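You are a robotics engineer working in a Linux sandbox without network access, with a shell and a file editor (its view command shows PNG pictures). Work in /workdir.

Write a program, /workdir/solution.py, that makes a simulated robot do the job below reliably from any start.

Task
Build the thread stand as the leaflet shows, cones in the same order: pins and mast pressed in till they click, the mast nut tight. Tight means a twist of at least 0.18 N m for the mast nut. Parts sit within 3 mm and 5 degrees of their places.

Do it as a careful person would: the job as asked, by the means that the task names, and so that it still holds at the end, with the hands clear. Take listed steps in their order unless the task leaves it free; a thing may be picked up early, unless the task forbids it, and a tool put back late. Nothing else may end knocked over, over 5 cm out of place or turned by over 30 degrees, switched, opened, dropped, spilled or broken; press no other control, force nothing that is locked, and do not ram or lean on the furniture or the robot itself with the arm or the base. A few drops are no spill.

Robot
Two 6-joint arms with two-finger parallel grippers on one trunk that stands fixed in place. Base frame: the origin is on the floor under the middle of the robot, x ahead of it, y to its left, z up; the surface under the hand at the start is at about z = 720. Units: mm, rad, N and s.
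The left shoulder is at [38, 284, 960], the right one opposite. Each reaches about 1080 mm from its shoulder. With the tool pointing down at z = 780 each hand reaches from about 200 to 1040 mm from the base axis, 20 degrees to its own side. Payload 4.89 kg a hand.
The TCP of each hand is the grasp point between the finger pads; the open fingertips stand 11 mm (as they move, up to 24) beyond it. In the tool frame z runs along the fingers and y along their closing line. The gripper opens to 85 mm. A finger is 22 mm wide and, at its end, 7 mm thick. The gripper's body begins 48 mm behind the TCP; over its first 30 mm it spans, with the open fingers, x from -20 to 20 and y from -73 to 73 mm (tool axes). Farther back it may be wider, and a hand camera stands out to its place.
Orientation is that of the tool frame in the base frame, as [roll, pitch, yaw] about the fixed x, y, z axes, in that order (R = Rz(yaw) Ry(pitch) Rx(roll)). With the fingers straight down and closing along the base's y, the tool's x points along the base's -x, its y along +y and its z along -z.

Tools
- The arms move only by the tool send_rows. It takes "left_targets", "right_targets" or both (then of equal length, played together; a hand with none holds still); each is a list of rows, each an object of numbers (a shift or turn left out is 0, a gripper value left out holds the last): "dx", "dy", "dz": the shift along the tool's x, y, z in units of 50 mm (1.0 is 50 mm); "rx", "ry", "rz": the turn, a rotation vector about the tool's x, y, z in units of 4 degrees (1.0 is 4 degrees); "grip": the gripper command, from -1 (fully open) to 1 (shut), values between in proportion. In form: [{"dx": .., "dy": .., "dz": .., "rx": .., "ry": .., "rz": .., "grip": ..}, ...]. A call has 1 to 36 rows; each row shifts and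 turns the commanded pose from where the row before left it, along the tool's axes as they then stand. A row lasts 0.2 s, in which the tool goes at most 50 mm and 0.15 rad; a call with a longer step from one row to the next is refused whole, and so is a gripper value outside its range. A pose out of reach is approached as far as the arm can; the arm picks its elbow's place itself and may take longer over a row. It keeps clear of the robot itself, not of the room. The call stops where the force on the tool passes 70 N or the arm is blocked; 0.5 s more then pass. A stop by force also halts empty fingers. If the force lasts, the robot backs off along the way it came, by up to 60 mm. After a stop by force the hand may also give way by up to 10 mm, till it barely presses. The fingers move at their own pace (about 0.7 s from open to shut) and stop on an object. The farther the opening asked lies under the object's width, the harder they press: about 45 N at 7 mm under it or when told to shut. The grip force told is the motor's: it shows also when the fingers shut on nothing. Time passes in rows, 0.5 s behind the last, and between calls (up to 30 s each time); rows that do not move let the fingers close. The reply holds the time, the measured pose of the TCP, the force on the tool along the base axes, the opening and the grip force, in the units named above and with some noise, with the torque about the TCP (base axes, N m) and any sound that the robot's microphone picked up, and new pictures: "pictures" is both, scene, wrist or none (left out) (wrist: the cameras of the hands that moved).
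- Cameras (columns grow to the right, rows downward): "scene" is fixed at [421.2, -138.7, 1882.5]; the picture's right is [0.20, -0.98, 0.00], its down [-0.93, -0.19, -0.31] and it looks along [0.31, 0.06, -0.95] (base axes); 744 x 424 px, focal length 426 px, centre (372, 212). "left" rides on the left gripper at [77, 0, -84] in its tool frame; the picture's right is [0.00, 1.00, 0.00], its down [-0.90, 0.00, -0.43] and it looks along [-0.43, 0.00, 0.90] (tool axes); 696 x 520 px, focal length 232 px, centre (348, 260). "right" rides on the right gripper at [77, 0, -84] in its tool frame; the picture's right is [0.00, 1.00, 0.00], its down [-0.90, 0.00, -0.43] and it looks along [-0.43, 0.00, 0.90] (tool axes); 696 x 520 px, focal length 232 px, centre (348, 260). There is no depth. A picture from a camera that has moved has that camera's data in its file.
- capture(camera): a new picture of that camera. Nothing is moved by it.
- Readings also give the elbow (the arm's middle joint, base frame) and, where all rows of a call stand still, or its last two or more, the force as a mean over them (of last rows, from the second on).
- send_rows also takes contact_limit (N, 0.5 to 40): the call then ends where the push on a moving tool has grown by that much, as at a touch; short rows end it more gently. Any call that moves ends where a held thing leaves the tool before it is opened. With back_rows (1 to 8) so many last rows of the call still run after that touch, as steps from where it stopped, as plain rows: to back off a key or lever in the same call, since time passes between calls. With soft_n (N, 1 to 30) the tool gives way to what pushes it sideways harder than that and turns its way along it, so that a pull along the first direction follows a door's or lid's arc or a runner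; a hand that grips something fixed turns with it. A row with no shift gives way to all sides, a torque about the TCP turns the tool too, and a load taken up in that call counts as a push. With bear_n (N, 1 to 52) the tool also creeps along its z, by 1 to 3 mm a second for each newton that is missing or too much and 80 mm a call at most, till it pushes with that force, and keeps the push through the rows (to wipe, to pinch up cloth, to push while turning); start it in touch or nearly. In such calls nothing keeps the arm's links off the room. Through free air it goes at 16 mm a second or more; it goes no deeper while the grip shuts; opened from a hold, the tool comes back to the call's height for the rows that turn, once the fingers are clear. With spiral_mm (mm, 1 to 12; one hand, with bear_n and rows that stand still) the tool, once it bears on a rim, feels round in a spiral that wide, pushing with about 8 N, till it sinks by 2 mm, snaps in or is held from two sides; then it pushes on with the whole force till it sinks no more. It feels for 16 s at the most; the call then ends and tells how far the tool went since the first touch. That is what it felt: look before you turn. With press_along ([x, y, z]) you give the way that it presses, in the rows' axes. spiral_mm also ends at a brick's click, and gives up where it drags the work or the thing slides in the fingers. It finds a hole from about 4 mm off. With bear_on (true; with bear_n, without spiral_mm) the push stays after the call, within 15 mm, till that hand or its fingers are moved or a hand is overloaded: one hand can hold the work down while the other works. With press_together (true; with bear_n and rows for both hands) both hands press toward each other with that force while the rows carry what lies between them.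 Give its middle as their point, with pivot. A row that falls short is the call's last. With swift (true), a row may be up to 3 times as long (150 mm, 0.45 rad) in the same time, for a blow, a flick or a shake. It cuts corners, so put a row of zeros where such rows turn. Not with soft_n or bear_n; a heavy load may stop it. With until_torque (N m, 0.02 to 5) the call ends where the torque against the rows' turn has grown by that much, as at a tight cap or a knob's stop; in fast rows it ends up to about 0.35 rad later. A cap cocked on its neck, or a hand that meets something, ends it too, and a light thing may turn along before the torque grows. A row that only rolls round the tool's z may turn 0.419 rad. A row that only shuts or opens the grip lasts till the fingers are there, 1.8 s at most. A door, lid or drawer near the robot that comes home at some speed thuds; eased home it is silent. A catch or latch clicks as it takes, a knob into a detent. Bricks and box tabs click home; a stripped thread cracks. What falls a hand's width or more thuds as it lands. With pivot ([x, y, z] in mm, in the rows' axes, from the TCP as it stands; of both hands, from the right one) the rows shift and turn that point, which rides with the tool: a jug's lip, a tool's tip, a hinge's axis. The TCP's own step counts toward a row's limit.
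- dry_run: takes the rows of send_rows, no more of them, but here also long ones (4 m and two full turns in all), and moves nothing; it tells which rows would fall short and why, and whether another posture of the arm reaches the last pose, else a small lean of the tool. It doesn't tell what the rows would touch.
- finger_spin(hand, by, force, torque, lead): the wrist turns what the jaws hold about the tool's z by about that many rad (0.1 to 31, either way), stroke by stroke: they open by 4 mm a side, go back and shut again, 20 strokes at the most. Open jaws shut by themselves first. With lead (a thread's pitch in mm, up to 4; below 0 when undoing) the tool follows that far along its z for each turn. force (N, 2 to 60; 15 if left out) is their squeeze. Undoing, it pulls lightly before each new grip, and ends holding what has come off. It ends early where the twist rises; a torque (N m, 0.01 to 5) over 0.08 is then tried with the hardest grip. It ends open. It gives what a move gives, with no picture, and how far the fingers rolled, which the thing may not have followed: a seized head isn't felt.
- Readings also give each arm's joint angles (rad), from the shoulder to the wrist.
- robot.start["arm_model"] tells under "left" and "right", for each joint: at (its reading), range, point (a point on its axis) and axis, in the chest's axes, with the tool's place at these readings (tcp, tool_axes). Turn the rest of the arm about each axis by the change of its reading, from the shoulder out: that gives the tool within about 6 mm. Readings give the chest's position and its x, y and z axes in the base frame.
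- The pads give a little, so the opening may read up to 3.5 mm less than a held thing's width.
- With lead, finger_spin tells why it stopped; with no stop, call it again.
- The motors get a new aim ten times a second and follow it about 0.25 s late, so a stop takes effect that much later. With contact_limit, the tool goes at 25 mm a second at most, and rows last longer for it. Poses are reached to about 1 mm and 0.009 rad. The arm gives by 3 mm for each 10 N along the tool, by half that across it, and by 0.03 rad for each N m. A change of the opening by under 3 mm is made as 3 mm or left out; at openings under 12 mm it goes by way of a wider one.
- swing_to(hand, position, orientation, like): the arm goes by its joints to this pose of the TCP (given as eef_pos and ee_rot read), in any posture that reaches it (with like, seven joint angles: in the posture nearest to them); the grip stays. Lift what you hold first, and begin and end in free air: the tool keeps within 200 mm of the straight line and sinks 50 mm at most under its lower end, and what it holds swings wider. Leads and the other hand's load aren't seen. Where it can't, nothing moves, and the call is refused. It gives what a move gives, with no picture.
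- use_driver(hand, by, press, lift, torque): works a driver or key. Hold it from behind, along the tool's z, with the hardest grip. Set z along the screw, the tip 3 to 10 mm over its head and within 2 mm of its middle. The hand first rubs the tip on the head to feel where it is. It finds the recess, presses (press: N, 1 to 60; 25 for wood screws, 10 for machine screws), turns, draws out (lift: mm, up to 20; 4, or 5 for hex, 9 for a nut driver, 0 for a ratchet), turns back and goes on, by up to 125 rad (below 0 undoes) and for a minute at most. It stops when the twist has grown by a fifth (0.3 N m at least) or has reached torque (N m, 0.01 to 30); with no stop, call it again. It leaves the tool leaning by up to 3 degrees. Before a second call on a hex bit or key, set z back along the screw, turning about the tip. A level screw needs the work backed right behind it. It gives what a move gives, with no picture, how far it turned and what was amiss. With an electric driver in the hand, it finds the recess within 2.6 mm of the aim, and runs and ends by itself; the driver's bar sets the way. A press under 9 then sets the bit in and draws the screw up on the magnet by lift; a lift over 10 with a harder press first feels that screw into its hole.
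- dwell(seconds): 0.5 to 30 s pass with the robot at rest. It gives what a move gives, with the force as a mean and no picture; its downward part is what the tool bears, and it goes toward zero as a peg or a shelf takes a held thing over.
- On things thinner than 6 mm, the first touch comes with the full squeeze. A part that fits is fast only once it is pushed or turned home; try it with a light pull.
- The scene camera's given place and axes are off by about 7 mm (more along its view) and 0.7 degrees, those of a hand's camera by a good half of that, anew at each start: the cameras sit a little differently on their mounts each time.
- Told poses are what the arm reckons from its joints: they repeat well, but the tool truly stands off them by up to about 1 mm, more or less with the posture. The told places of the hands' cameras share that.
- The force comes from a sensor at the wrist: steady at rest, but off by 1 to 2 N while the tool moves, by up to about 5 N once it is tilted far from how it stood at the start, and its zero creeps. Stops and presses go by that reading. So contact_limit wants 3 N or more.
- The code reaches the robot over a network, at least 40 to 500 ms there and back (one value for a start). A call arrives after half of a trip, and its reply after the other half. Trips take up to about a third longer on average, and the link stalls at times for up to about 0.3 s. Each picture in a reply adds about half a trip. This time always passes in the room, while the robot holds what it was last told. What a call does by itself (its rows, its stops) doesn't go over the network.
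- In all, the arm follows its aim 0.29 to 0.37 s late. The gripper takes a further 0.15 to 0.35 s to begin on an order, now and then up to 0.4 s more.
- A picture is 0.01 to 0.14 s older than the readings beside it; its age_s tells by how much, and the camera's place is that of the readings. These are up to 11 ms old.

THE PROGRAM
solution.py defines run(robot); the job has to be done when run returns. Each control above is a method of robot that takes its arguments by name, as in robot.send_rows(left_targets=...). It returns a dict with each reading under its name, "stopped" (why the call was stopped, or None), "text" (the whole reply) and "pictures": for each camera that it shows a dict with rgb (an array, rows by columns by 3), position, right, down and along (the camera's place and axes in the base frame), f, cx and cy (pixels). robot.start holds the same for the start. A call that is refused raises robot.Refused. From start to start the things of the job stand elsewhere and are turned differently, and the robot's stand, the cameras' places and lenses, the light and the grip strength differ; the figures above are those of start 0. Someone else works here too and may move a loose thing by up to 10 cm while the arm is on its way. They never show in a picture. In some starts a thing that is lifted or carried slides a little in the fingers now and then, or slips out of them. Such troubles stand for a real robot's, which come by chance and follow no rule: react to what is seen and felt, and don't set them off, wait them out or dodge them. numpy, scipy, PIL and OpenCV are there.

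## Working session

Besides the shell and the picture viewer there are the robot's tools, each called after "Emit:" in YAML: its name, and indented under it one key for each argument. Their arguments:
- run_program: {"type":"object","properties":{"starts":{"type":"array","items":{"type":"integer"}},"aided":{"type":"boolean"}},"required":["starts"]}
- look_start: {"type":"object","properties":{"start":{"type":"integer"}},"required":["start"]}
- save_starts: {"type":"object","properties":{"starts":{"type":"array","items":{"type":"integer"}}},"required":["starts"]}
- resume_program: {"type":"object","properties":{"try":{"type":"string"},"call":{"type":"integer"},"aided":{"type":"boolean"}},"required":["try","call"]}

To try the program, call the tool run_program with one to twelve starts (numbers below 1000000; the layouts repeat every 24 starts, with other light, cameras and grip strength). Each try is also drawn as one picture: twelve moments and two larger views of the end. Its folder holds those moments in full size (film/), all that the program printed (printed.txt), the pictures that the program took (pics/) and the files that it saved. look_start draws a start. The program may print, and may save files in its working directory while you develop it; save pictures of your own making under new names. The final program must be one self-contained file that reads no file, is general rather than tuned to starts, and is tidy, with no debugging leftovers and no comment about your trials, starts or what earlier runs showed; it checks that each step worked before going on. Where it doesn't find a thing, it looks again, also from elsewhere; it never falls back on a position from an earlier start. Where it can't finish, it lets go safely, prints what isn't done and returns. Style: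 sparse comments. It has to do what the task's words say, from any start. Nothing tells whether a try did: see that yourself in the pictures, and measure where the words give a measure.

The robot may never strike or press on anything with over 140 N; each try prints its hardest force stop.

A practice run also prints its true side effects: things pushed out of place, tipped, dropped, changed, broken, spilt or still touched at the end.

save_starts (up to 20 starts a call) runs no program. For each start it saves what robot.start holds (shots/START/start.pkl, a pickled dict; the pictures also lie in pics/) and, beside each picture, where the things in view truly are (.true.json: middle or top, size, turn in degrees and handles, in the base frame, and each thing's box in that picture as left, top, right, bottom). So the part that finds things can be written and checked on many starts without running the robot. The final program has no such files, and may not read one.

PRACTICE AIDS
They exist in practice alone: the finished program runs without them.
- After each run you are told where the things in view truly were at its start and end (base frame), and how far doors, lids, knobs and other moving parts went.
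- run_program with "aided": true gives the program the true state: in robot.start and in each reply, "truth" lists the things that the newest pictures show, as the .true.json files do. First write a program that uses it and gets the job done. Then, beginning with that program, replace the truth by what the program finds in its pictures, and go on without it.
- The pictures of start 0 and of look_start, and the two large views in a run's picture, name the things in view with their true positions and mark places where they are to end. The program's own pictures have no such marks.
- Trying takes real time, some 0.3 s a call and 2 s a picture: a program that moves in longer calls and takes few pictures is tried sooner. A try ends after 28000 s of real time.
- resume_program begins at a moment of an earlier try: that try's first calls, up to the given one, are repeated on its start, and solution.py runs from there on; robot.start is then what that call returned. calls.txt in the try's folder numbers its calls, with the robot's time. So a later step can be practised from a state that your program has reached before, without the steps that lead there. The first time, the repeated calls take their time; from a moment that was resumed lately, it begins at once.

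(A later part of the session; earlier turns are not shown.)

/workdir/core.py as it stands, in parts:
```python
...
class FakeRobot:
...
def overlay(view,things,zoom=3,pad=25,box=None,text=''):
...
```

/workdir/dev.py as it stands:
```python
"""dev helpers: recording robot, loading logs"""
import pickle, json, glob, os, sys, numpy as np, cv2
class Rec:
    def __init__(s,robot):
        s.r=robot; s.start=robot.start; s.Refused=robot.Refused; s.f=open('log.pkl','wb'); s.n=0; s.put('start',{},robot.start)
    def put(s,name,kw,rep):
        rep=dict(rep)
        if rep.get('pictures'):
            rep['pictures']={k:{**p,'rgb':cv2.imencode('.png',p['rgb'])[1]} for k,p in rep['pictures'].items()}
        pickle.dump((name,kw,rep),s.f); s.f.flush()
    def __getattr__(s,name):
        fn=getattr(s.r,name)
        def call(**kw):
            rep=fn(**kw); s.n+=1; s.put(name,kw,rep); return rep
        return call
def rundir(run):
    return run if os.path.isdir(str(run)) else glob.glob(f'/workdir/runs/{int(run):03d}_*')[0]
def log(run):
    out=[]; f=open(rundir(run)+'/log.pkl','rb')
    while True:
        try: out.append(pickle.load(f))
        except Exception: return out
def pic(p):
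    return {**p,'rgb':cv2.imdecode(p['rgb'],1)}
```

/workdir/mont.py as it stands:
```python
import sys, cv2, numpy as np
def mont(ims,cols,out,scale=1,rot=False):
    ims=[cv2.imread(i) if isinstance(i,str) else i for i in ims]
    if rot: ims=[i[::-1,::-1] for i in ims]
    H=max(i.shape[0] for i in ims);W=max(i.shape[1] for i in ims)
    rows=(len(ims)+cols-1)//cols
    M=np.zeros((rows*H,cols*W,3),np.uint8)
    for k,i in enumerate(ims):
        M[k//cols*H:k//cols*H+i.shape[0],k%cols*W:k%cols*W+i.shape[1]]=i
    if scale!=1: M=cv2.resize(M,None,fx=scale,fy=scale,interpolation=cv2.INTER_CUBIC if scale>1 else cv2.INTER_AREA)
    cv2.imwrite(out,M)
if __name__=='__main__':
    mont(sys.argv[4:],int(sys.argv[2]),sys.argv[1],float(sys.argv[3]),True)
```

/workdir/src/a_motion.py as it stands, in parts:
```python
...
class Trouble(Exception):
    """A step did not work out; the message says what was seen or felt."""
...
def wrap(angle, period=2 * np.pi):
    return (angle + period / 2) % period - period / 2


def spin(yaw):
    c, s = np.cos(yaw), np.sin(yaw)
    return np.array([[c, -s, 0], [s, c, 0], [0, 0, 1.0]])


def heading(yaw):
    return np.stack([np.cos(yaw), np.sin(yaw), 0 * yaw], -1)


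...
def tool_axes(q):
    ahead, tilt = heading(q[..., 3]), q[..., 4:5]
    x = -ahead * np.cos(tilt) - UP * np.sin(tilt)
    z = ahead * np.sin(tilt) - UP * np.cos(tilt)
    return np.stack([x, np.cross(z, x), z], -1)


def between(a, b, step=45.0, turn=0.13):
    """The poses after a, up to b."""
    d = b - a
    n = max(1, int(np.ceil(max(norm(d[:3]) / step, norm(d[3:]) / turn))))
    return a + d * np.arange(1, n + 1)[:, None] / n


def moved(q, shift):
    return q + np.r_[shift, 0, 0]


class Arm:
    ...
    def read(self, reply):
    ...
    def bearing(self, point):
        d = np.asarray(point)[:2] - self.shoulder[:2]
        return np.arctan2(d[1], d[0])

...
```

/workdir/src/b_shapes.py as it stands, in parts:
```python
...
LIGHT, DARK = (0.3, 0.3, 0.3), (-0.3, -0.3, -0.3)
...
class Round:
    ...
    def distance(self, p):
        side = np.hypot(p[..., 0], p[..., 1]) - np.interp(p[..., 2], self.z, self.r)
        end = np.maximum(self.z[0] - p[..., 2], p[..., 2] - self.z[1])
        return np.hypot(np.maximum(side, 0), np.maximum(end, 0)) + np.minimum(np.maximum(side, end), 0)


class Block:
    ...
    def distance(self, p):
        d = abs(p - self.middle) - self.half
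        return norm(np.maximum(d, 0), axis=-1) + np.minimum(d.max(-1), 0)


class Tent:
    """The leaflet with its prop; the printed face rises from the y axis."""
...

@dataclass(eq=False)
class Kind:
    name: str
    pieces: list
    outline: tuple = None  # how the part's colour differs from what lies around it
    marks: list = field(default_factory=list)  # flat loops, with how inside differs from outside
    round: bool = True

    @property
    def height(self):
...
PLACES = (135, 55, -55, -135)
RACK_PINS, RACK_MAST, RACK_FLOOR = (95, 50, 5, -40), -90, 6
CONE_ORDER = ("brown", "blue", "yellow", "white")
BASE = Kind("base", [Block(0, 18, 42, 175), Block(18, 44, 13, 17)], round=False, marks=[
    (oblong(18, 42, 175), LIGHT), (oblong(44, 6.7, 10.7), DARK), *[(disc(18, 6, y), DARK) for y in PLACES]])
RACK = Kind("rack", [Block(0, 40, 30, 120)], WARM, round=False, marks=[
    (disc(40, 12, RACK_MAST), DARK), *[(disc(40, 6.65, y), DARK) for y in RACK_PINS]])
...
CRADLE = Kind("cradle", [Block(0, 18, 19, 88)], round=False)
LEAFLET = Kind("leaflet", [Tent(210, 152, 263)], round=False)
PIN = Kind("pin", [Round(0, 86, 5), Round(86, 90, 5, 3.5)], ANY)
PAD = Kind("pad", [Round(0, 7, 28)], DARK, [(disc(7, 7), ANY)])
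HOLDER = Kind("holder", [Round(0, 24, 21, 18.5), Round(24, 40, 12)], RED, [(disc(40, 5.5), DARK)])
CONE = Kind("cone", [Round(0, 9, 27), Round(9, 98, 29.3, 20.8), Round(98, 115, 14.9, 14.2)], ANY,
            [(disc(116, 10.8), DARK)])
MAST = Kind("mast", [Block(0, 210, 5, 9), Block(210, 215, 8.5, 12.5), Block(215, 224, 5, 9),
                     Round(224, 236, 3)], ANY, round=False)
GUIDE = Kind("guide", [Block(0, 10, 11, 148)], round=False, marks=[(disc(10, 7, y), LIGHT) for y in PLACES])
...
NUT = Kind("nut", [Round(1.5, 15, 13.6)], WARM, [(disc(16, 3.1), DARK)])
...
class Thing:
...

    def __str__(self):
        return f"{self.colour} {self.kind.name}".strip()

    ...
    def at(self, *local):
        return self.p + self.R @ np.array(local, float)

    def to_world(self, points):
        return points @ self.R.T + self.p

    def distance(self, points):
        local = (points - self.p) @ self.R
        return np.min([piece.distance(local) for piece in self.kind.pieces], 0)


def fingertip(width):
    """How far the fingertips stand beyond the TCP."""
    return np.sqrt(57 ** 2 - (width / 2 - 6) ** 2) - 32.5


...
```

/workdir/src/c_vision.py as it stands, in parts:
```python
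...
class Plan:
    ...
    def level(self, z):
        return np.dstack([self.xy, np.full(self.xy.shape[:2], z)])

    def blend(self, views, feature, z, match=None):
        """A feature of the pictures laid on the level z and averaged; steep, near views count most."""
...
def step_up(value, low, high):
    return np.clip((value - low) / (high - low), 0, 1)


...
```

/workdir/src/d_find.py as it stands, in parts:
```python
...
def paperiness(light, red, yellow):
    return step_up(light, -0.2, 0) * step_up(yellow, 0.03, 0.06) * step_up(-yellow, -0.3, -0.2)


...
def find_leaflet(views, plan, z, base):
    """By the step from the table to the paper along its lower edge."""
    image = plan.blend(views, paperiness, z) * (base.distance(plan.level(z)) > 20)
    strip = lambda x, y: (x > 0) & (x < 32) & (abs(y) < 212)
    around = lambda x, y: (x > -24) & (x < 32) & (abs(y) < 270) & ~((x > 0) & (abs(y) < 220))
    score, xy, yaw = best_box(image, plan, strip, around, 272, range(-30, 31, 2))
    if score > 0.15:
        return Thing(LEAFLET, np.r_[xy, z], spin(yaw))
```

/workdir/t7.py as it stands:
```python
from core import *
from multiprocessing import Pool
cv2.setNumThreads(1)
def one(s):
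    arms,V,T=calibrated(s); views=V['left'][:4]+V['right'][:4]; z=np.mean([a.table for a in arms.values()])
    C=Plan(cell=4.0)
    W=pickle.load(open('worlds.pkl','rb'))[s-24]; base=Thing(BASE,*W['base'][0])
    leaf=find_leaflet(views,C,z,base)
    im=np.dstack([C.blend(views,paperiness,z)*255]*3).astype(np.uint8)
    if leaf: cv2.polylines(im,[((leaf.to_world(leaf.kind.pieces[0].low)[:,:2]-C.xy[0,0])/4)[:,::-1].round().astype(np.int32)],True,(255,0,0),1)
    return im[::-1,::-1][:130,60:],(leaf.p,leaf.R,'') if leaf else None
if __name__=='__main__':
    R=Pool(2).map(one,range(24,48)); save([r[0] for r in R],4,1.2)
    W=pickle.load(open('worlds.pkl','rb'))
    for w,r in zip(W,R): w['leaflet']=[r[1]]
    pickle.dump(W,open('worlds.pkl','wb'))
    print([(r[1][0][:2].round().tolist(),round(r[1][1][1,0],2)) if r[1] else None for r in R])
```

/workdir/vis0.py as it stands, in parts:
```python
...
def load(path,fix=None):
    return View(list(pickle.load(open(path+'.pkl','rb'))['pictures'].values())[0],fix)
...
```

View /workdir/v/a.png

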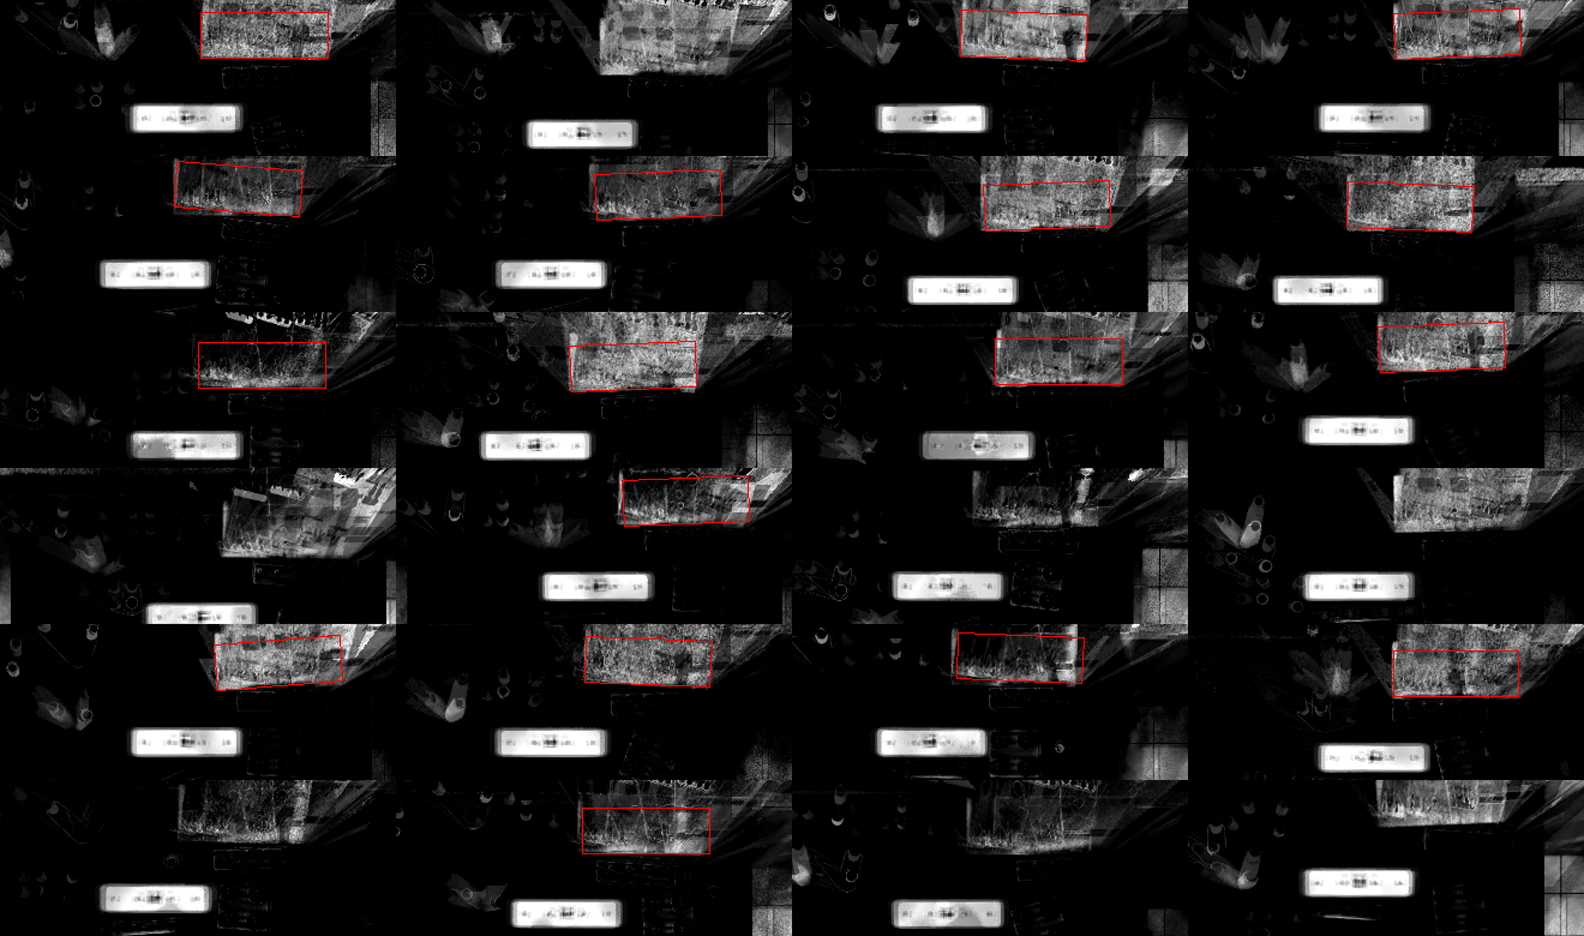

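```bash
cd /workdir && python - <<'E'
p='src/d_find.py'; s=open(p).read()
s=s.replace("image = plan.blend(views, paperiness, z) * (base.distance(plan.level(z)) > 20)","image = plan.blend(views, paperiness, z) * (plan.xy[..., 0] > base.p[0] + 60)")
s=s.replace("""    if score > 0.15:
        return Thing(LEAFLET, np.r_[xy, z], spin(yaw))""","""    if score > 0.15:
        return fit(views, Thing(LEAFLET, np.r_[xy, z], spin(yaw)), (20, 12, 6, 3))[0]""")
s=s.replace("return step_up(light, -0.2, 0) * step_up(yellow, 0.03, 0.06) * step_up(-yellow, -0.3, -0.2)","return step_up(light, -0.15, 0.1) * step_up(yellow, 0.01, 0.06) * step_up(-yellow, -0.3, -0.2)")
open(p,'w').write(s)
p='src/b_shapes.py'; s=open(p).read()
s=s.replace('LEAFLET = Kind("leaflet", [Tent(210, 152, 263)], round=False)','''LEAFLET = Kind("leaflet", [Tent(210, 152, 263)], round=False, marks=[
    (np.array([[0, 210, 0], [0, -210, 0], [152, -210, 263], [152, 210, 263.0]]), LIGHT)])''')
open(p,'w').write(s)
p='t7.py'; s=open(p).read()
s=s.replace("    return im[::-1,::-1][:130,60:],","    v=V['right'][2]; im=overlay(v,[leaf],320,10,text=f'{s} {fit(views,leaf,(2,))[1]:.2f}')\n    return im,")
s=s.replace("R],4,1.2)","R],6,1)")
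open(p,'w').write(s)
E
time python t7.py | sed 's/np.float64//g'
```

```text
[([1001.0, -343.0], (-0.03)), ([945.0, -352.0], (-0.0)), ([997.0, -230.0], (-0.03)), ([1000.0, -359.0], (0.02)), ([997.0, -250.0], (-0.01)), ([976.0, -311.0], (-0.03)), ([944.0, -299.0], (-0.01)), ([945.0, -202.0], (0.01)), ([939.0, -303.0], (-0.07)), ([930.0, -249.0], (-0.02)), ([942.0, -351.0], (-0.0)), ([997.0, -302.0], (0.0)), ([897.0, -413.0], (-0.02)), ([1001.0, -413.0], (-0.03)), ([998.0, -274.0], (0.01)), ([984.0, -360.0], (0.01)), ([981.0, -393.0], (0.03)), ([991.0, -292.0], (-0.07)), ([987.0, -199.0], (-0.03)), ([943.0, -351.0], (-0.0)), ([987.0, -262.0], (-0.0)), ([950.0, -274.0], (-0.03)), ([946.0, -252.0], (0.01)), ([1046.0, -305.0], (0.04))]
real	0m11.021s
user	0m18.175s
sys	0m1.782s
```

View /workdir/v/a.png

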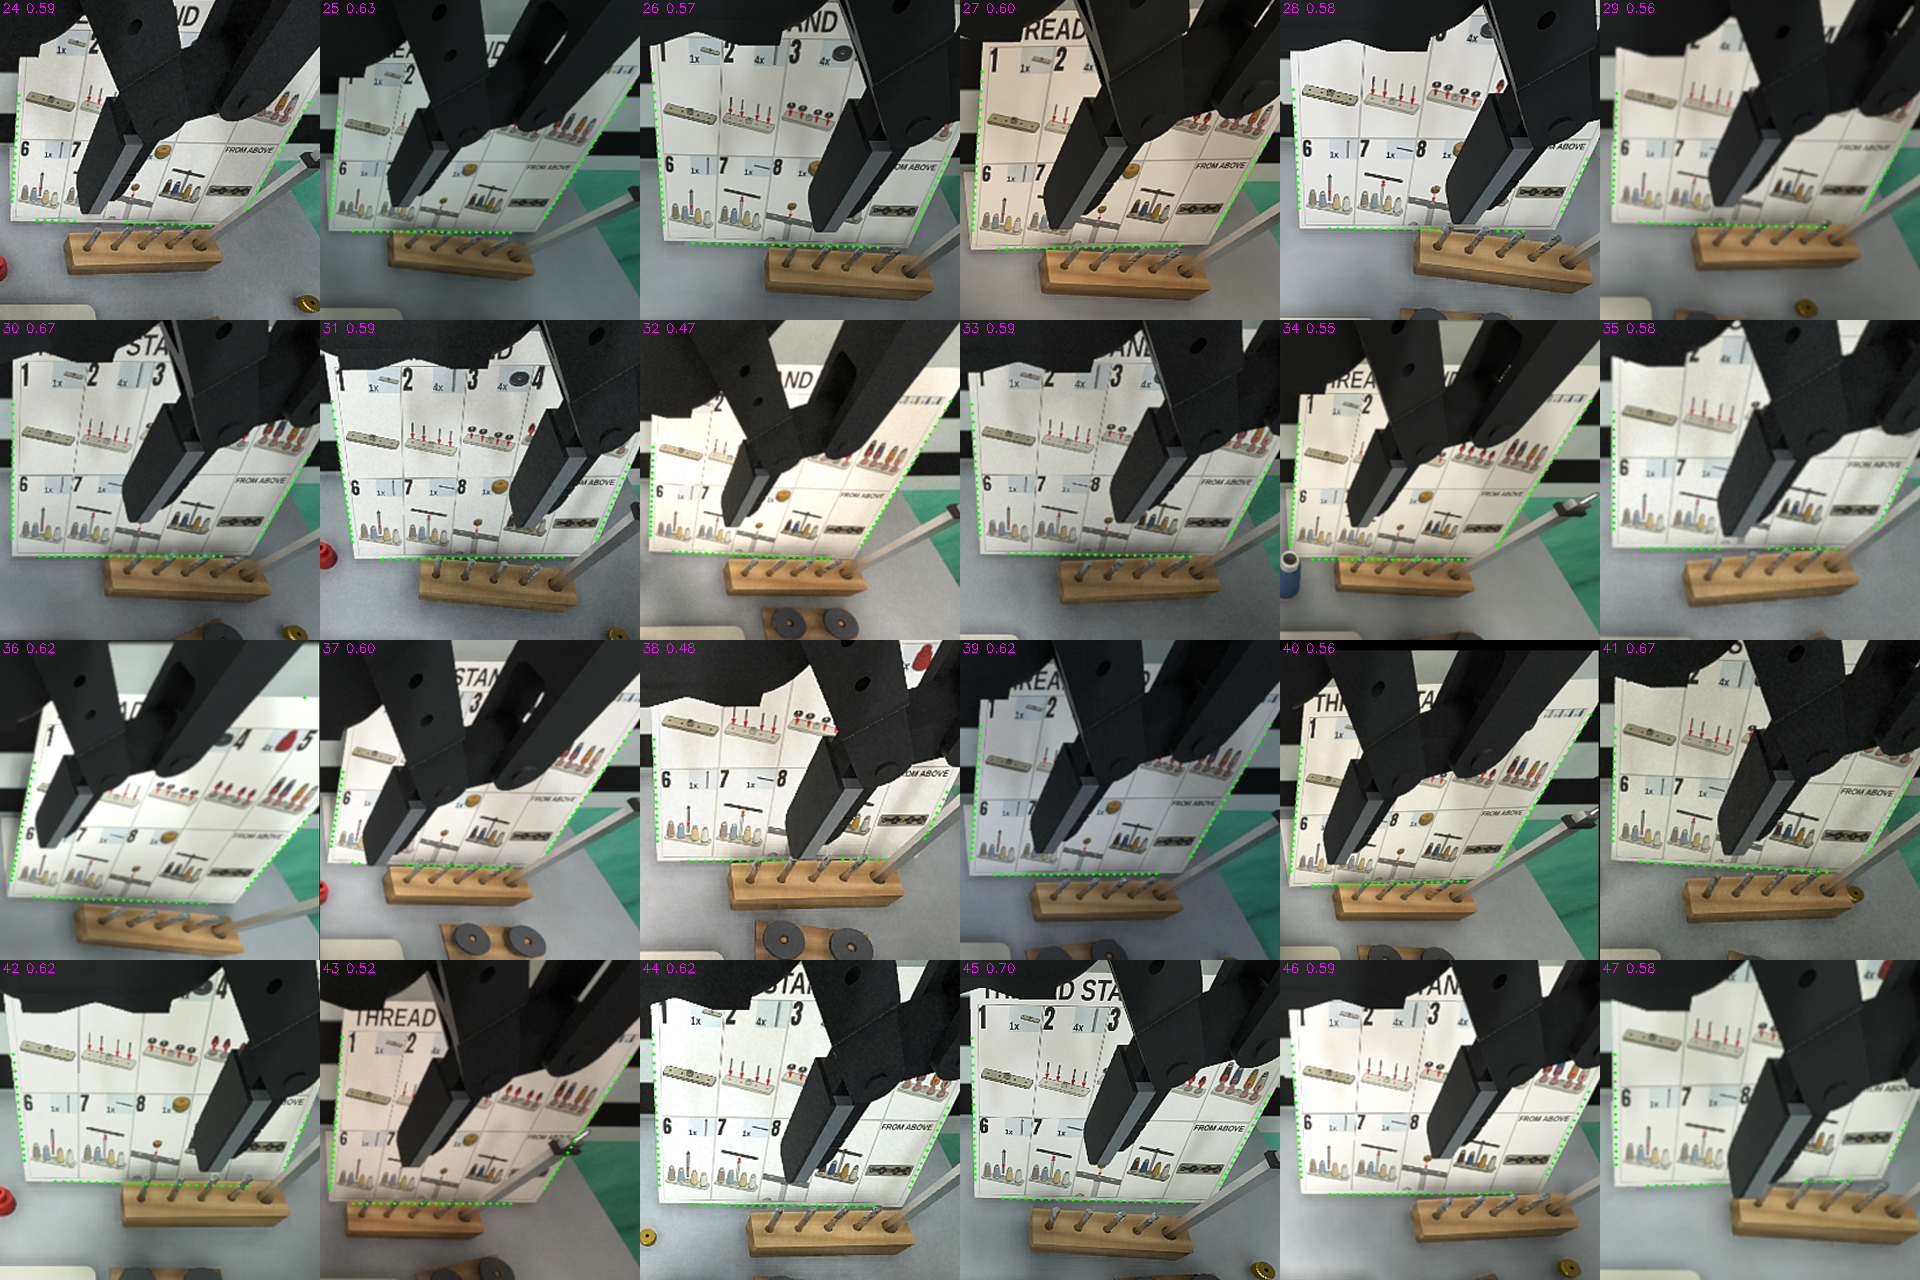

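```bash
cd /workdir && python - <<'E'
p='src/b_shapes.py'; s=open(p).read()
old=s[s.index('@dataclass(eq=False)\nclass Thing:'):s.index('    def __str__')]
s=s.replace(old,'''@dataclass(eq=False)
class Thing:
    kind: Kind
    p: np.ndarray
    R: np.ndarray = field(default_factory=lambda: np.eye(3))
    colour: str = ""
    on: "Thing" = None  # what carries it

''')
s=s.replace('''    def distance(self, points):
        local =''','''    def carried(self, p, R):
        return Thing(self.kind, p + R @ self.p, R @ self.R, self.colour)

    def seen_from(self, p, R):
        return self.carried(-R.T @ p, R.T)

    def distance(self, points):
        local =''')
s+='''

def hand_spheres(width):
    gap, tip = width / 2, fingertip(width)
    finger = [(x, gap + 5.5, tip - h, 6.5) for x in (-5, 5) for h in (6, 16, 26)]
    side = finger + [(0, gap + 8, tip - 36, 13), (0, gap + 18, tip - 48, 16), (0, 54, -68, 20), (0, 54, -88, 20),
                     (0, 27, -68, 20)]
    rest = [(0, 0, -68, 20), (0, 0, -92, 24), (-38, 0, -98, 24), (80, 0, -100, 22), (52, 0, -112, 16),
            *[(0, 0, -h, 42) for h in (132, 165, 200, 240, 268)]]
    return np.array([(x, s * y, z, r) for s in (-1, 1) for x, y, z, r in side] + rest, float)


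def bulk(thing):
    """Points that fill the thing."""
    points = []
    for piece in thing.kind.pieces:
        corners = np.r_[piece.low, piece.high]
        spans = [np.linspace(a, b, 2 + int((b - a) / 30)) for a, b in zip(corners.min(0), corners.max(0))]
        points += itertools.product(*spans)
    return thing.to_world(np.array(points) * ([0.85, 0.85, 1] if thing.kind.round else 1))
'''
open(p,'w').write(s)
E
cat > src/e_plan.py <<'E'


# ---------------------------------------------------------------- planning

@dataclass
class Handling:
    width: float  # between the pads
    floor: float  # lowest fingertip over the part's underside
    seat: float  # the part's underside over the table, once it is mounted
    entry: float  # how far it slides on or in
    tilts: tuple = tuple(np.radians((0, 10, -10, 20, -20, 30, -30, 40, -40, 50, -50, 58, -58, 66, -66)))
    turn: float = 0.0  # the hand's yaw against the part's

    @property
    def opening(self):
        return self.width + (12 if self.width > 50 else 20)


HANDLING = {
    PIN: Handling(10, 48, 6, 12),
    PAD: Handling(56, -3, 18, 78, tuple(np.radians((0, 10, -10, 20, -20, 30, -30)))),
    HOLDER: Handling(24, 25.5, 25, 71),
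    CONE: Handling(29.5, 101.5, 25, 71),
    MAST: Handling(18, 150, 18.5, 26, tuple(np.radians((45, 55, -45, -55)))),
    GUIDE: Handling(22, -3, 233.5, 21, (0.0,), np.pi / 2),
    NUT: Handling(27.6, 3, 243.5, 11, tuple(np.radians((0, 10, -10, 20, -20, 30, -30, 40, -40, 50)))),
}


def grasp_poses(part, yaws, tilts, floor):
    """Poses by tilt and yaw in which the upright part's axis runs across the pads."""
    q = np.zeros((len(tilts), len(yaws), 5))
    q[..., 3], q[..., 4] = yaws, np.array(tilts)[:, None]
    axes, tilt = tool_axes(q), q[..., 4:]
    tip = part.p + UP * (floor + 11 * abs(np.sin(tilt))) - 8.8 * np.clip(tilt / 0.8, -1, 1) * axes[..., 0] * [1, 1, 0]
    q[..., :3] = tip - fingertip(HANDLING[part.kind].width) * axes[..., 2]
    return q


def backed_off(q, distance):
    """Away from a grasp, such that the camera keeps a clear view of the part."""
    back = np.where(q[..., 4:] > 0, UP, -tool_axes(q)[..., 2])
    return q + distance * np.concatenate([back, 0 * back[..., :2]], -1)


class Bench:
    """What is known to stand on the table."""

    def __init__(self):
        self.z, self.wall, self.things = 720.0, np.inf, []

    def all(self, kind):
        return [thing for thing in self.things if thing.kind is kind]

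    def one(self, kind):
        return next(iter(self.all(kind)), None)

    def put(self, thing, found):
        """Notes where the thing was found; what it carries goes along."""
        for rider in self.things:
            if rider.on is thing:
                self.put(rider, rider.seen_from(thing.p, thing.R).carried(found.p, found.R))
        thing.p, thing.R = found.p, found.R

    def spheres(self, arm, q, width, load=None):
        links, local = arm.links(q), hand_spheres(width)
        if load is not None:
            points = bulk(load)
            local = np.r_[local, np.c_[points, np.zeros(len(points))]]
        hand = q[..., None, :3] + np.einsum("...ij,kj->...ki", links["axes"], local[:, :3])
        fore = [links["bend"] + (links["elbow"] - links["bend"]) * s for s in np.linspace(0, 0.6, 5)]
        limb = np.stack([(links["wrist"] + links["bend"]) / 2, links["bend"] - 30 * links["link"],
                         *[point + links["outward"] * 60 for point in fore[:1]],
                         *[point + links["outward"] * 127 for point in fore]], -2)
        return np.concatenate([hand, limb], -2), np.r_[local[:, 3], np.full(limb.shape[-2], 52)]

    def clearance(self, arm, q, width, load=None, ignore=()):
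        centres, radii = self.spheres(arm, q, width, load)
        gaps = np.minimum(np.where(radii > 15, centres[..., 2] - self.z, np.inf), self.wall - centres[..., 0])
        for thing in self.things:
            if thing not in ignore:
                near = (centres[..., 2] < thing.p[2] + thing.kind.height + 100) & (
                    norm(centres[..., :2] - thing.p[:2], axis=-1) < (130 if thing.kind.round else 360))
                gaps[near] = np.minimum(gaps[near], thing.distance(centres[near]))
        return (gaps - radii).min(-1)

    def rate(self, arm, q, width, rise, ignore):
        """The cost of working at poses q, with a rise straight up and a way back from them."""
        up = np.r_[UP, 0, 0]
        path = np.stack([q, q + up * rise / 2, q + up * rise, backed_off(q, 35), backed_off(q, 70)])
        links = arm.links(path)
        ok = links["ok"].all(0) & (abs(links["roll"]).max(0) < MAX_ROLL - 0.08)
        gap = np.full(ok.shape, -1.0)
        gap[ok] = self.clearance(arm, path[:, ok], width, ignore=ignore).min(0)
        cost = (np.maximum(24 - gap, 0) / 10) ** 2 + (np.maximum(links["stretch"].max(0) - 780, 0) / 20) ** 2
        cost += 2 * abs(q[..., 4]) + 0.1 * abs(links["roll"][0])
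        return np.where(gap > 2, cost, np.inf)

    def ways(self, arm, part, rise, tilts=None, floor=None):
        """For each tilt, the best pose that holds the part where it stands, and its cost."""
        handling = HANDLING[part.kind]
        yaws = (arm.bearing(part.p) + np.radians(np.arange(-180, 181, 12)) if part.kind.round else
                wrap(part.yaw + handling.turn, np.pi) + np.pi * np.arange(-1, 2))
        floor = max(handling.floor, self.z + 1 - part.p[2]) if floor is None else floor
        q = grasp_poses(part, yaws, handling.tilts if tilts is None else tilts, floor)
        ignore = [t for t in self.things if norm(t.p[:2] - part.p[:2]) < 6 and (t.kind is not BASE or part.kind is PAD)]
        cost = self.rate(arm, q, handling.opening, rise, ignore + self.all(BASE) * (part.kind is PAD))
        best = np.arange(len(q)), cost.argmin(1)
        return q[best], cost[best]

    def climb(self, arm, q, level):
        """Up from q till hand and load are that high over the table, drawing in where the arm is too short."""
        centres, radii = self.spheres(arm, q, arm.width, arm.held)
        rise = max(self.z + level - (centres[:, 2] - radii).min(), 0)
        poses, inward = [q], -heading(arm.bearing(q))
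        for _ in range(int(np.ceil(rise / 30))):
            q = moved(q, UP * rise / np.ceil(rise / 30))
            for _ in range(40):
                if arm.links(q)["stretch"] < MAX_STRETCH - 4:
                    break
                q = moved(q, 4 * inward)
            poses.append(q)
        return poses

    def route(self, arm, goal, width):
        """Corners of a free way to the goal, and the index of the one from which it goes down."""
        best = (np.inf, None, None)
        for level, pull in itertools.product((150, 200, 290), (0, 80, 200)):
            out, down = self.climb(arm, arm.aim, level), self.climb(arm, goal, level)[::-1]
            across = [moved(q, -pull * heading(arm.bearing(q))) for q in (out[-1], down[0]) if pull]
            corners = out + across + down
            poses = np.concatenate([between(a, b, 25) for a, b in zip(corners, corners[1:])])
            gaps = self.clearance(arm, poses, width, arm.held)
            cost = (np.maximum(35 - gaps, 0) ** 2).sum() + 1e4 * (gaps < 0).sum() + 8 * len(poses)
            if arm.links(poses)["ok"][3:].all() and cost < best[0]:
                best = (cost, out[1:] + across + down[:1], down[1:])
        if best[1] is None:
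            raise Trouble(f"the {arm.side} arm has no free way to where it is needed")
        return best[1:]
E
cat > t8.py <<'E'
from core import *
import sys
W=pickle.load(open('worlds.pkl','rb'))
start=dev.log(11)[0][2]
arms=[Arm(FakeRobot(start),s) for s in ('left','right')]
def bench(i):
    w=W[i]; b=Bench(); T=lambda k,n:[Thing(k,p.copy(),R,c) for p,R,c in w[n]]
    b.things=T(BASE,'base')+T(RACK,'rack')+T(LEAFLET,'leaflet')+T(GUIDE,'guide')+T(PAD,'pad')[:4]+T(HOLDER,'holder')[:4]+T(NUT,'nut')[:1]
    leaf=b.one(LEAFLET); b.wall=leaf.p[0]+150
    b.things+=[c for c in T(CONE,'cone') if leaf.distance(c.p)>20][:4]
    r=b.one(RACK); b.things+=[Thing(PIN,r.at(0,y,6),on=r) for y in RACK_PINS]+[Thing(MAST,r.at(0,RACK_MAST,6),r.R,on=r)]
    return b
if __name__=='__main__':
  for i in range(24):
    b=bench(i); base=b.one(BASE); line=f'{i:2d} '; t0=time.time()
    if i==23: base.p[0]-=25
    for kind in (PIN,PAD,HOLDER,CONE,MAST,GUIDE,NUT):
        h=HANDLING[kind]
        seats=[Thing(kind,base.at(0,y,h.seat),base.R,c if kind is CONE else '',base) for y,c in zip(PLACES,CONE_ORDER)] if kind in (PIN,PAD,HOLDER,CONE) else [Thing(kind,base.at(0,0,h.seat),base.R,on=base)]
        line+=kind.name[:2]+':'
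        while seats:
            parts=[t for t in b.all(kind) if t.on is not base]; opts=[]
            for a in arms:
                pk=[b.ways(a,p,45 if p.on else 20) for p in parts]; pl=[b.ways(a,s,h.entry+20) for s in seats]
                for (p,(q,c)),(s,(q2,c2)) in itertools.product(zip(parts,pk),zip(seats,pl)):
                    if p.colour==s.colour:
                        cc=c+c2
                        if kind is NUT: cc[1:]=np.inf
                        k=cc.argmin(); opts.append((cc[k],a,p,s,q[k],q2[k],c[k]))
            if not opts: line+='none '; break
            c,a,p,s,q,q2,c1=min(opts,key=lambda o:o[0])
            line+=f'{a.side[0]}{np.degrees(q[4]):.0f}/{c:.0f} '
            b.things.remove(p); b.things.append(s); seats.remove(s)
    print(line,f'{time.time()-t0:.0f}s')
E
python t8.py
```

```text
 0 pi:r0/0 r0/1 r0/1 r20/2 pa:r0/0 r0/0 r0/0 r0/0 ho:l0/0 r0/0 r10/1 r40/6 co:l0/0 l0/0 l30/2 l30/2 ma:r45/3 gu:r0/0 nu:r0/0  7s
 1 pi:r0/0 r0/1 r0/1 r20/2 pa:r0/0 r0/0 r0/0 r0/0 ho:r0/0 r0/0 l0/0 l0/1 co:l0/0 l10/1 l30/2 l30/3 ma:r45/3 gu:r0/1 nu:r0/0  6s
 2 pi:r0/0 r0/1 r10/2 r20/2 pa:r0/0 r0/0 l10/1 r10/1 ho:l0/0 l0/0 l0/0 l0/0 co:l0/0 l20/1 l30/2 l40/3 ma:r45/3 gu:l0/4 nu:l0/inf  5s
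 3 pi:r0/0 r0/1 r0/1 r20/2 pa:r0/0 r0/0 r0/0 r0/0 ho:l0/0 r0/0 l0/0 l10/1 co:l0/0 l20/1 l30/2 l40/3 ma:r45/3 gu:r0/2 nu:r0/0  6s
 4 pi:r0/0 r0/1 r10/2 r20/2 pa:r0/0 r0/0 r0/0 r10/1 ho:l0/0 l0/0 l20/2 l30/2 co:l0/0 l10/1 l10/1 l10/1 ma:r45/3 gu:l0/1 nu:l0/inf  5s
 5 pi:r0/0 r0/1 r0/1 r20/2 pa:r0/0 r0/0 r0/0 r10/1 ho:r0/0 l0/0 l10/1 l10/1 co:l0/0 l0/0 l10/1 l20/1 ma:r45/3 gu:l0/1 nu:l0/inf  5s
 6 pi:r0/0 r0/1 r0/1 r20/2 pa:r0/0 r0/0 r0/0 r0/0 ho:r0/0 l0/0 l0/0 r10/1 co:l0/0 l0/0 l20/1 l20/1 ma:r45/3 gu:r0/0 nu:r0/0  6s
 7 pi:r0/0 r0/1 r0/1 r20/2 pa:l0/0 r0/0 l0/0 r10/1 ho:l0/0 l0/0 l0/0 l20/2 co:l0/0 l0/0 l0/0 l20/1 ma:r45/3 gu:l0/0 nu:r0/2  7s
 8 pi:r0/0 r0/1 r0/1 r20/2 pa:r0/0 r0/0 r0/0 r0/0 ho:l0/0 l0/0 l0/1 l30/2 co:l0/0 l10/1 r10/1 l20/1 ma:r45/3 gu:r0/0 nu:r0/0  7s
 9 pi:r0/0 r0/1 r0/1 r20/2 pa:l0/0 r0/0 r0/0 r10/1 ho:l0/0 l0/0 l0/0 l30/2 co:l0/0 l0/0 l20/1 l0/inf ma:r45/3 gu:l0/0 nu:l0/inf  6s
10 pi:r0/0 r0/1 r0/1 r20/2 pa:r0/0 r0/0 r0/0 r0/0 ho:r0/0 l0/0 l0/1 l20/1 co:r0/0 l0/1 l10/1 l20/1 ma:r45/3 gu:r0/0 nu:r0/0  7s
11 pi:r0/0 r0/1 r0/1 r20/2 pa:r0/0 r0/0 r0/0 r10/1 ho:l0/0 r0/0 l0/0 l10/1 co:l0/0 l20/1 l20/1 l40/3 ma:r45/3 gu:r0/1 nu:r0/1  6s
12 pi:r0/0 r0/1 r0/1 r20/2 pa:r0/0 r0/0 r0/0 r0/0 ho:r0/0 r0/0 l0/0 r0/0 co:r0/0 l0/0 l20/1 l20/1 ma:r45/3 gu:r0/3 nu:r0/0  8s
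13 pi:r0/0 r0/1 r0/1 r20/2 pa:r0/0 r0/0 r0/0 r0/0 ho:l0/0 l0/1 r10/1 l20/1 co:l-10/1 l20/2 r30/2 r50/6 ma:r45/3 gu:r0/1 nu:r0/0  7s
14 pi:r0/1 r10/2 r10/2 r20/2 pa:r0/0 r0/0 r0/0 r10/1 ho:r0/0 l10/1 l30/4 l40/6 co:l0/0 l0/0 l0/0 r10/1 ma:r45/3 gu:l0/1 nu:l0/1  5s
15 pi:r0/0 r0/1 r0/1 r20/2 pa:r0/0 r0/0 r0/0 r10/1 ho:l0/0 r0/0 l0/0 l30/3 co:l0/0 l0/0 l10/1 l20/1 ma:r45/3 gu:r0/4 nu:r0/1  6s
16 pi:r0/0 r0/1 r0/1 r20/2 pa:r0/0 r0/0 r0/0 r0/0 ho:l0/0 r0/0 l10/1 r30/2 co:l0/0 l10/1 l30/2 none ma:r45/3 gu:r0/0 nu:r0/0  5s
17 pi:r0/0 r0/1 r0/1 r20/2 pa:r0/0 r0/0 r0/0 r10/1 ho:l0/0 r0/0 l0/0 l20/2 co:l0/0 l10/1 l10/1 r30/2 ma:r45/3 gu:l0/1 nu:l0/inf  5s
18 pi:r0/1 r10/2 r10/2 r20/2 pa:l0/0 r0/0 r10/1 r20/2 ho:r0/0 l0/0 l10/1 l20/2 co:l0/0 l10/1 l30/2 l30/2 ma:r45/3 gu:l0/2 nu:l0/inf  5s
19 pi:r0/0 r0/1 r0/1 r20/2 pa:r0/0 r0/0 r0/0 r0/0 ho:l0/0 l0/0 l0/0 r20/1 co:l0/0 l10/1 l30/2 l50/4 ma:r45/3 gu:l0/inf nu:r0/0  6s
20 pi:r0/0 r0/1 r0/1 r20/2 pa:r0/0 r0/0 r0/0 r10/1 ho:l0/0 l0/0 l0/0 l10/1 co:l0/0 r0/0 l10/1 l20/2 ma:r45/3 gu:l0/inf nu:l0/inf  5s
21 pi:r0/0 r0/1 r0/1 r20/2 pa:r0/0 r0/0 r0/0 r0/0 ho:r0/0 l0/0 l0/0 l10/1 co:l10/1 l10/1 l30/2 l30/2 ma:r45/3 gu:l0/0 nu:r0/0  6s
22 pi:r0/0 r0/1 r0/1 r20/2 pa:r0/0 r0/0 r0/0 r0/1 ho:l0/0 l0/0 l0/0 l0/0 co:l0/0 l10/1 l20/1 l20/1 ma:r45/3 gu:r0/0 nu:r0/0  6s
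23 pi:r-10/2 r-10/2 r10/2 r20/2 pa:r0/0 r0/0 r0/0 r10/2 ho:r0/0 l0/0 l0/0 l40/3 co:l0/0 l10/1 l10/1 l20/2 ma:r45/3 gu:l0/inf nu:l0/inf  5s
```

```bash
cd /workdir && python - <<'E'
p='src/e_plan.py'; s=open(p).read()
s=s.replace('''    def rate(self, arm, q, width, rise, ignore):''','''    def rate(self, arm, q, width, rise, back, ignore):''')
s=s.replace("backed_off(q, 35), backed_off(q, 70)])","backed_off(q, back / 2), backed_off(q, back)])")
s=s.replace("def ways(self, arm, part, rise, tilts=None, floor=None):","def ways(self, arm, part, rise, back, tilts=None, floor=None):")
s=s.replace("handling.opening, rise, ignore +","handling.opening, rise, back, ignore +")
open(p,'w').write(s)
p='t8.py'; s=open(p).read()
s=s.replace("45 if p.on else 20)","45 if p.on else 20,70)").replace("h.entry+20)","h.entry+10,30)").replace("for i in range(24):","for i in (2,4,5,9,14,15,17,18,19,20,23):")
s=s.replace("            b.things.remove(p)","            if c==np.inf: line+=f'[{p.p.round()} {[o[6] for o in opts]}]'\n            b.things.remove(p)")
open(p,'w').write(s)
E
python t8.py | sed 's/np.float64//g' | cut -c1-3,95-
```

```text
 2 2 l40/3 ma:r45/3 gu:l0/4 nu:l0/inf [[ 689. -432.  721.] [(inf), (0.0005271014719892914)]] 5s
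 4 /1 l10/1 ma:r45/3 gu:l0/0 nu:r0/2  5s
 5  l20/1 ma:r45/3 gu:l0/0 nu:r0/2  5s
 9 l0/inf [[1070.  168.  720.] [(inf), (inf)]]ma:r45/3 gu:l0/0 nu:l0/inf [[845.  54. 720.] [(inf), (inf)]] 5s
14 /0 r10/1 ma:r45/3 gu:l0/0 nu:l0/0  5s
15 l20/1 ma:r45/3 gu:r0/3 nu:r0/0  5s
17  r30/2 ma:r45/3 gu:l0/0 nu:r0/3  5s
18 30/2 l30/2 ma:r45/3 gu:l0/2 nu:l0/inf [[ 783. -357.  720.] [(inf), (0.0023776200511731018)]] 5s
19 l50/4 ma:r45/3 gu:l0/inf [[660.  29. 738.] [(inf), (inf)]]nu:r0/0  6s
20 l20/2 ma:r45/3 gu:l0/inf [[705.  55. 738.] [(inf), (inf)]]nu:l0/inf [[917. -35. 720.] [(inf), (inf)]] 6s
23 10/1 l20/2 ma:r45/3 gu:l0/inf [[757.   1. 738.] [(inf), (inf)]]nu:r0/2  5s
```

```bash
cd /workdir && python - <<'E'
p='src/e_plan.py'; s=open(p).read()
s=s.replace('''    tilts: tuple = tuple(np.radians((0, 10, -10, 20, -20, 30, -30, 40, -40, 50, -50, 58, -58, 66, -66)))
    turn: float = 0.0  # the hand's yaw against the part's
''','''    leans: tuple = (0, 10, 20, 30, 40, 50, 58, 66)  # of the hand, in degrees
    turn: float = 0.0  # the hand's yaw against the part's

    @property
    def tilts(self):
        return np.radians(sorted({s * lean for lean in self.leans for s in (1, -1)}))
''')
s=s[:s.index('HANDLING = {')]+'''HANDLING = {
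    BASE: Handling(26, 27, 0, 0, (0,), np.pi / 2),
    PIN: Handling(10, 48, 6, 12),
    PAD: Handling(56, -3, 18, 78, (0, 10, 20, 30)),
    HOLDER: Handling(24, 25.5, 25, 71),
    CONE: Handling(29.5, 101.5, 25, 71),
    MAST: Handling(18, 150, 18.5, 26, (45, 55)),
    GUIDE: Handling(22, -6, 233.5, 21, (0, 10, 20, 30, 40), np.pi / 2),
    NUT: Handling(27.6, 3, 243.5, 11, (0, 10, 20, 30, 40, 50)),
}
'''+s[s.index('\n\ndef grasp_poses'):]
old=s[s.index('    def ways('):s.index('    def climb(')]
s=s.replace(old,'''    def ways(self, arm, part, placing=False):
        """For each tilt, the best pose that holds the part where it stands, and its cost."""
        handling = HANDLING[part.kind]
        yaws = (arm.bearing(part.p) + np.radians(np.arange(-180, 181, 12)) if part.kind.round else
                wrap(part.yaw + handling.turn, np.pi) + np.pi * np.arange(-1, 2))
        q = grasp_poses(part, yaws, handling.tilts, self.z)
        mounted = part.on is self.one(BASE)
        rise, back = (handling.entry + 10, 30) if mounted else (45 if part.kind in (PIN, MAST) else 20, 70)
        ignore = [t for t in self.things if norm(t.p[:2] - part.p[:2]) < 6 or t is part.on and part.kind is PAD]
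        cost = self.rate(arm, q, handling.opening, rise, 30 if placing else back, ignore)
        if mounted and part.kind is NUT:
            cost[handling.tilts != 0] = np.inf
        best = np.arange(len(q)), cost.argmin(1)
        return q[best], cost[best]

''')
s=s.replace("def grasp_poses(part, yaws, tilts, floor):","def grasp_poses(part, yaws, tilts, table):")
s=s.replace("    axes, tilt = tool_axes(q), q[..., 4:]\n","    axes, tilt = tool_axes(q), q[..., 4:]\n    floor = max(HANDLING[part.kind].floor, table + 1 - part.p[2])\n")
open(p,'w').write(s)
p='t8.py'; s=open(p).read()
s=s.replace(",45 if p.on else 20,70)",")").replace(",h.entry+10,30)",",True)").replace("b.wall=leaf.p[0]+150","b.wall=1115").replace("                        if kind is NUT: cc[1:]=np.inf\n","").replace("if i==23: base.p[0]-=25","if i==23: base.p[:2]-=(10,30)")
open(p,'w').write(s)
E
python t8.py | sed 's/np.float64//g' | cut -c1-3,85-
```

```text
 2 l20/1 l30/2 l40/3 ma:r45/3 gu:l10/3 nu:l-50/inf [[ 689. -432.  721.] [(2.909965313197426), (1.7658438331381898)]] 5s
 4  l10/1 l10/1 l10/1 ma:r45/3 gu:l0/0 nu:r0/2  5s
 5 l0/0 l10/1 l20/1 ma:r45/3 gu:l0/0 nu:r0/2  5s
 9 0/0 l20/1 l40/3 ma:r45/3 gu:l0/0 nu:l-50/inf [[845.  54. 720.] [(inf), (2.2224537653380585)]] 6s
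14 /0 l0/0 l0/0 r10/1 ma:r45/3 gu:l0/0 nu:l0/0  6s
15 0/0 l10/1 l20/1 ma:r45/3 gu:l10/3 nu:r0/0  6s
17 10/1 l10/1 r30/2 ma:r45/3 gu:l0/0 nu:r0/3  6s
18 /0 l10/1 l30/2 l30/2 ma:r45/3 gu:l0/2 nu:l-50/inf [[ 783. -357.  720.] [(3.2340282118538064), (1.809016718559117)]] 5s
19 0/1 l30/2 l50/4 ma:r45/3 gu:r10/4 nu:r0/0  6s
20 0/0 l10/1 l20/2 ma:r45/3 gu:r20/4 nu:l-50/inf [[917. -35. 720.] [(inf), (2.1870403337577313)]] 6s
23 0/1 l10/1 l20/1 l30/2 ma:r45/3 gu:r40/7 nu:r0/2  6s
```

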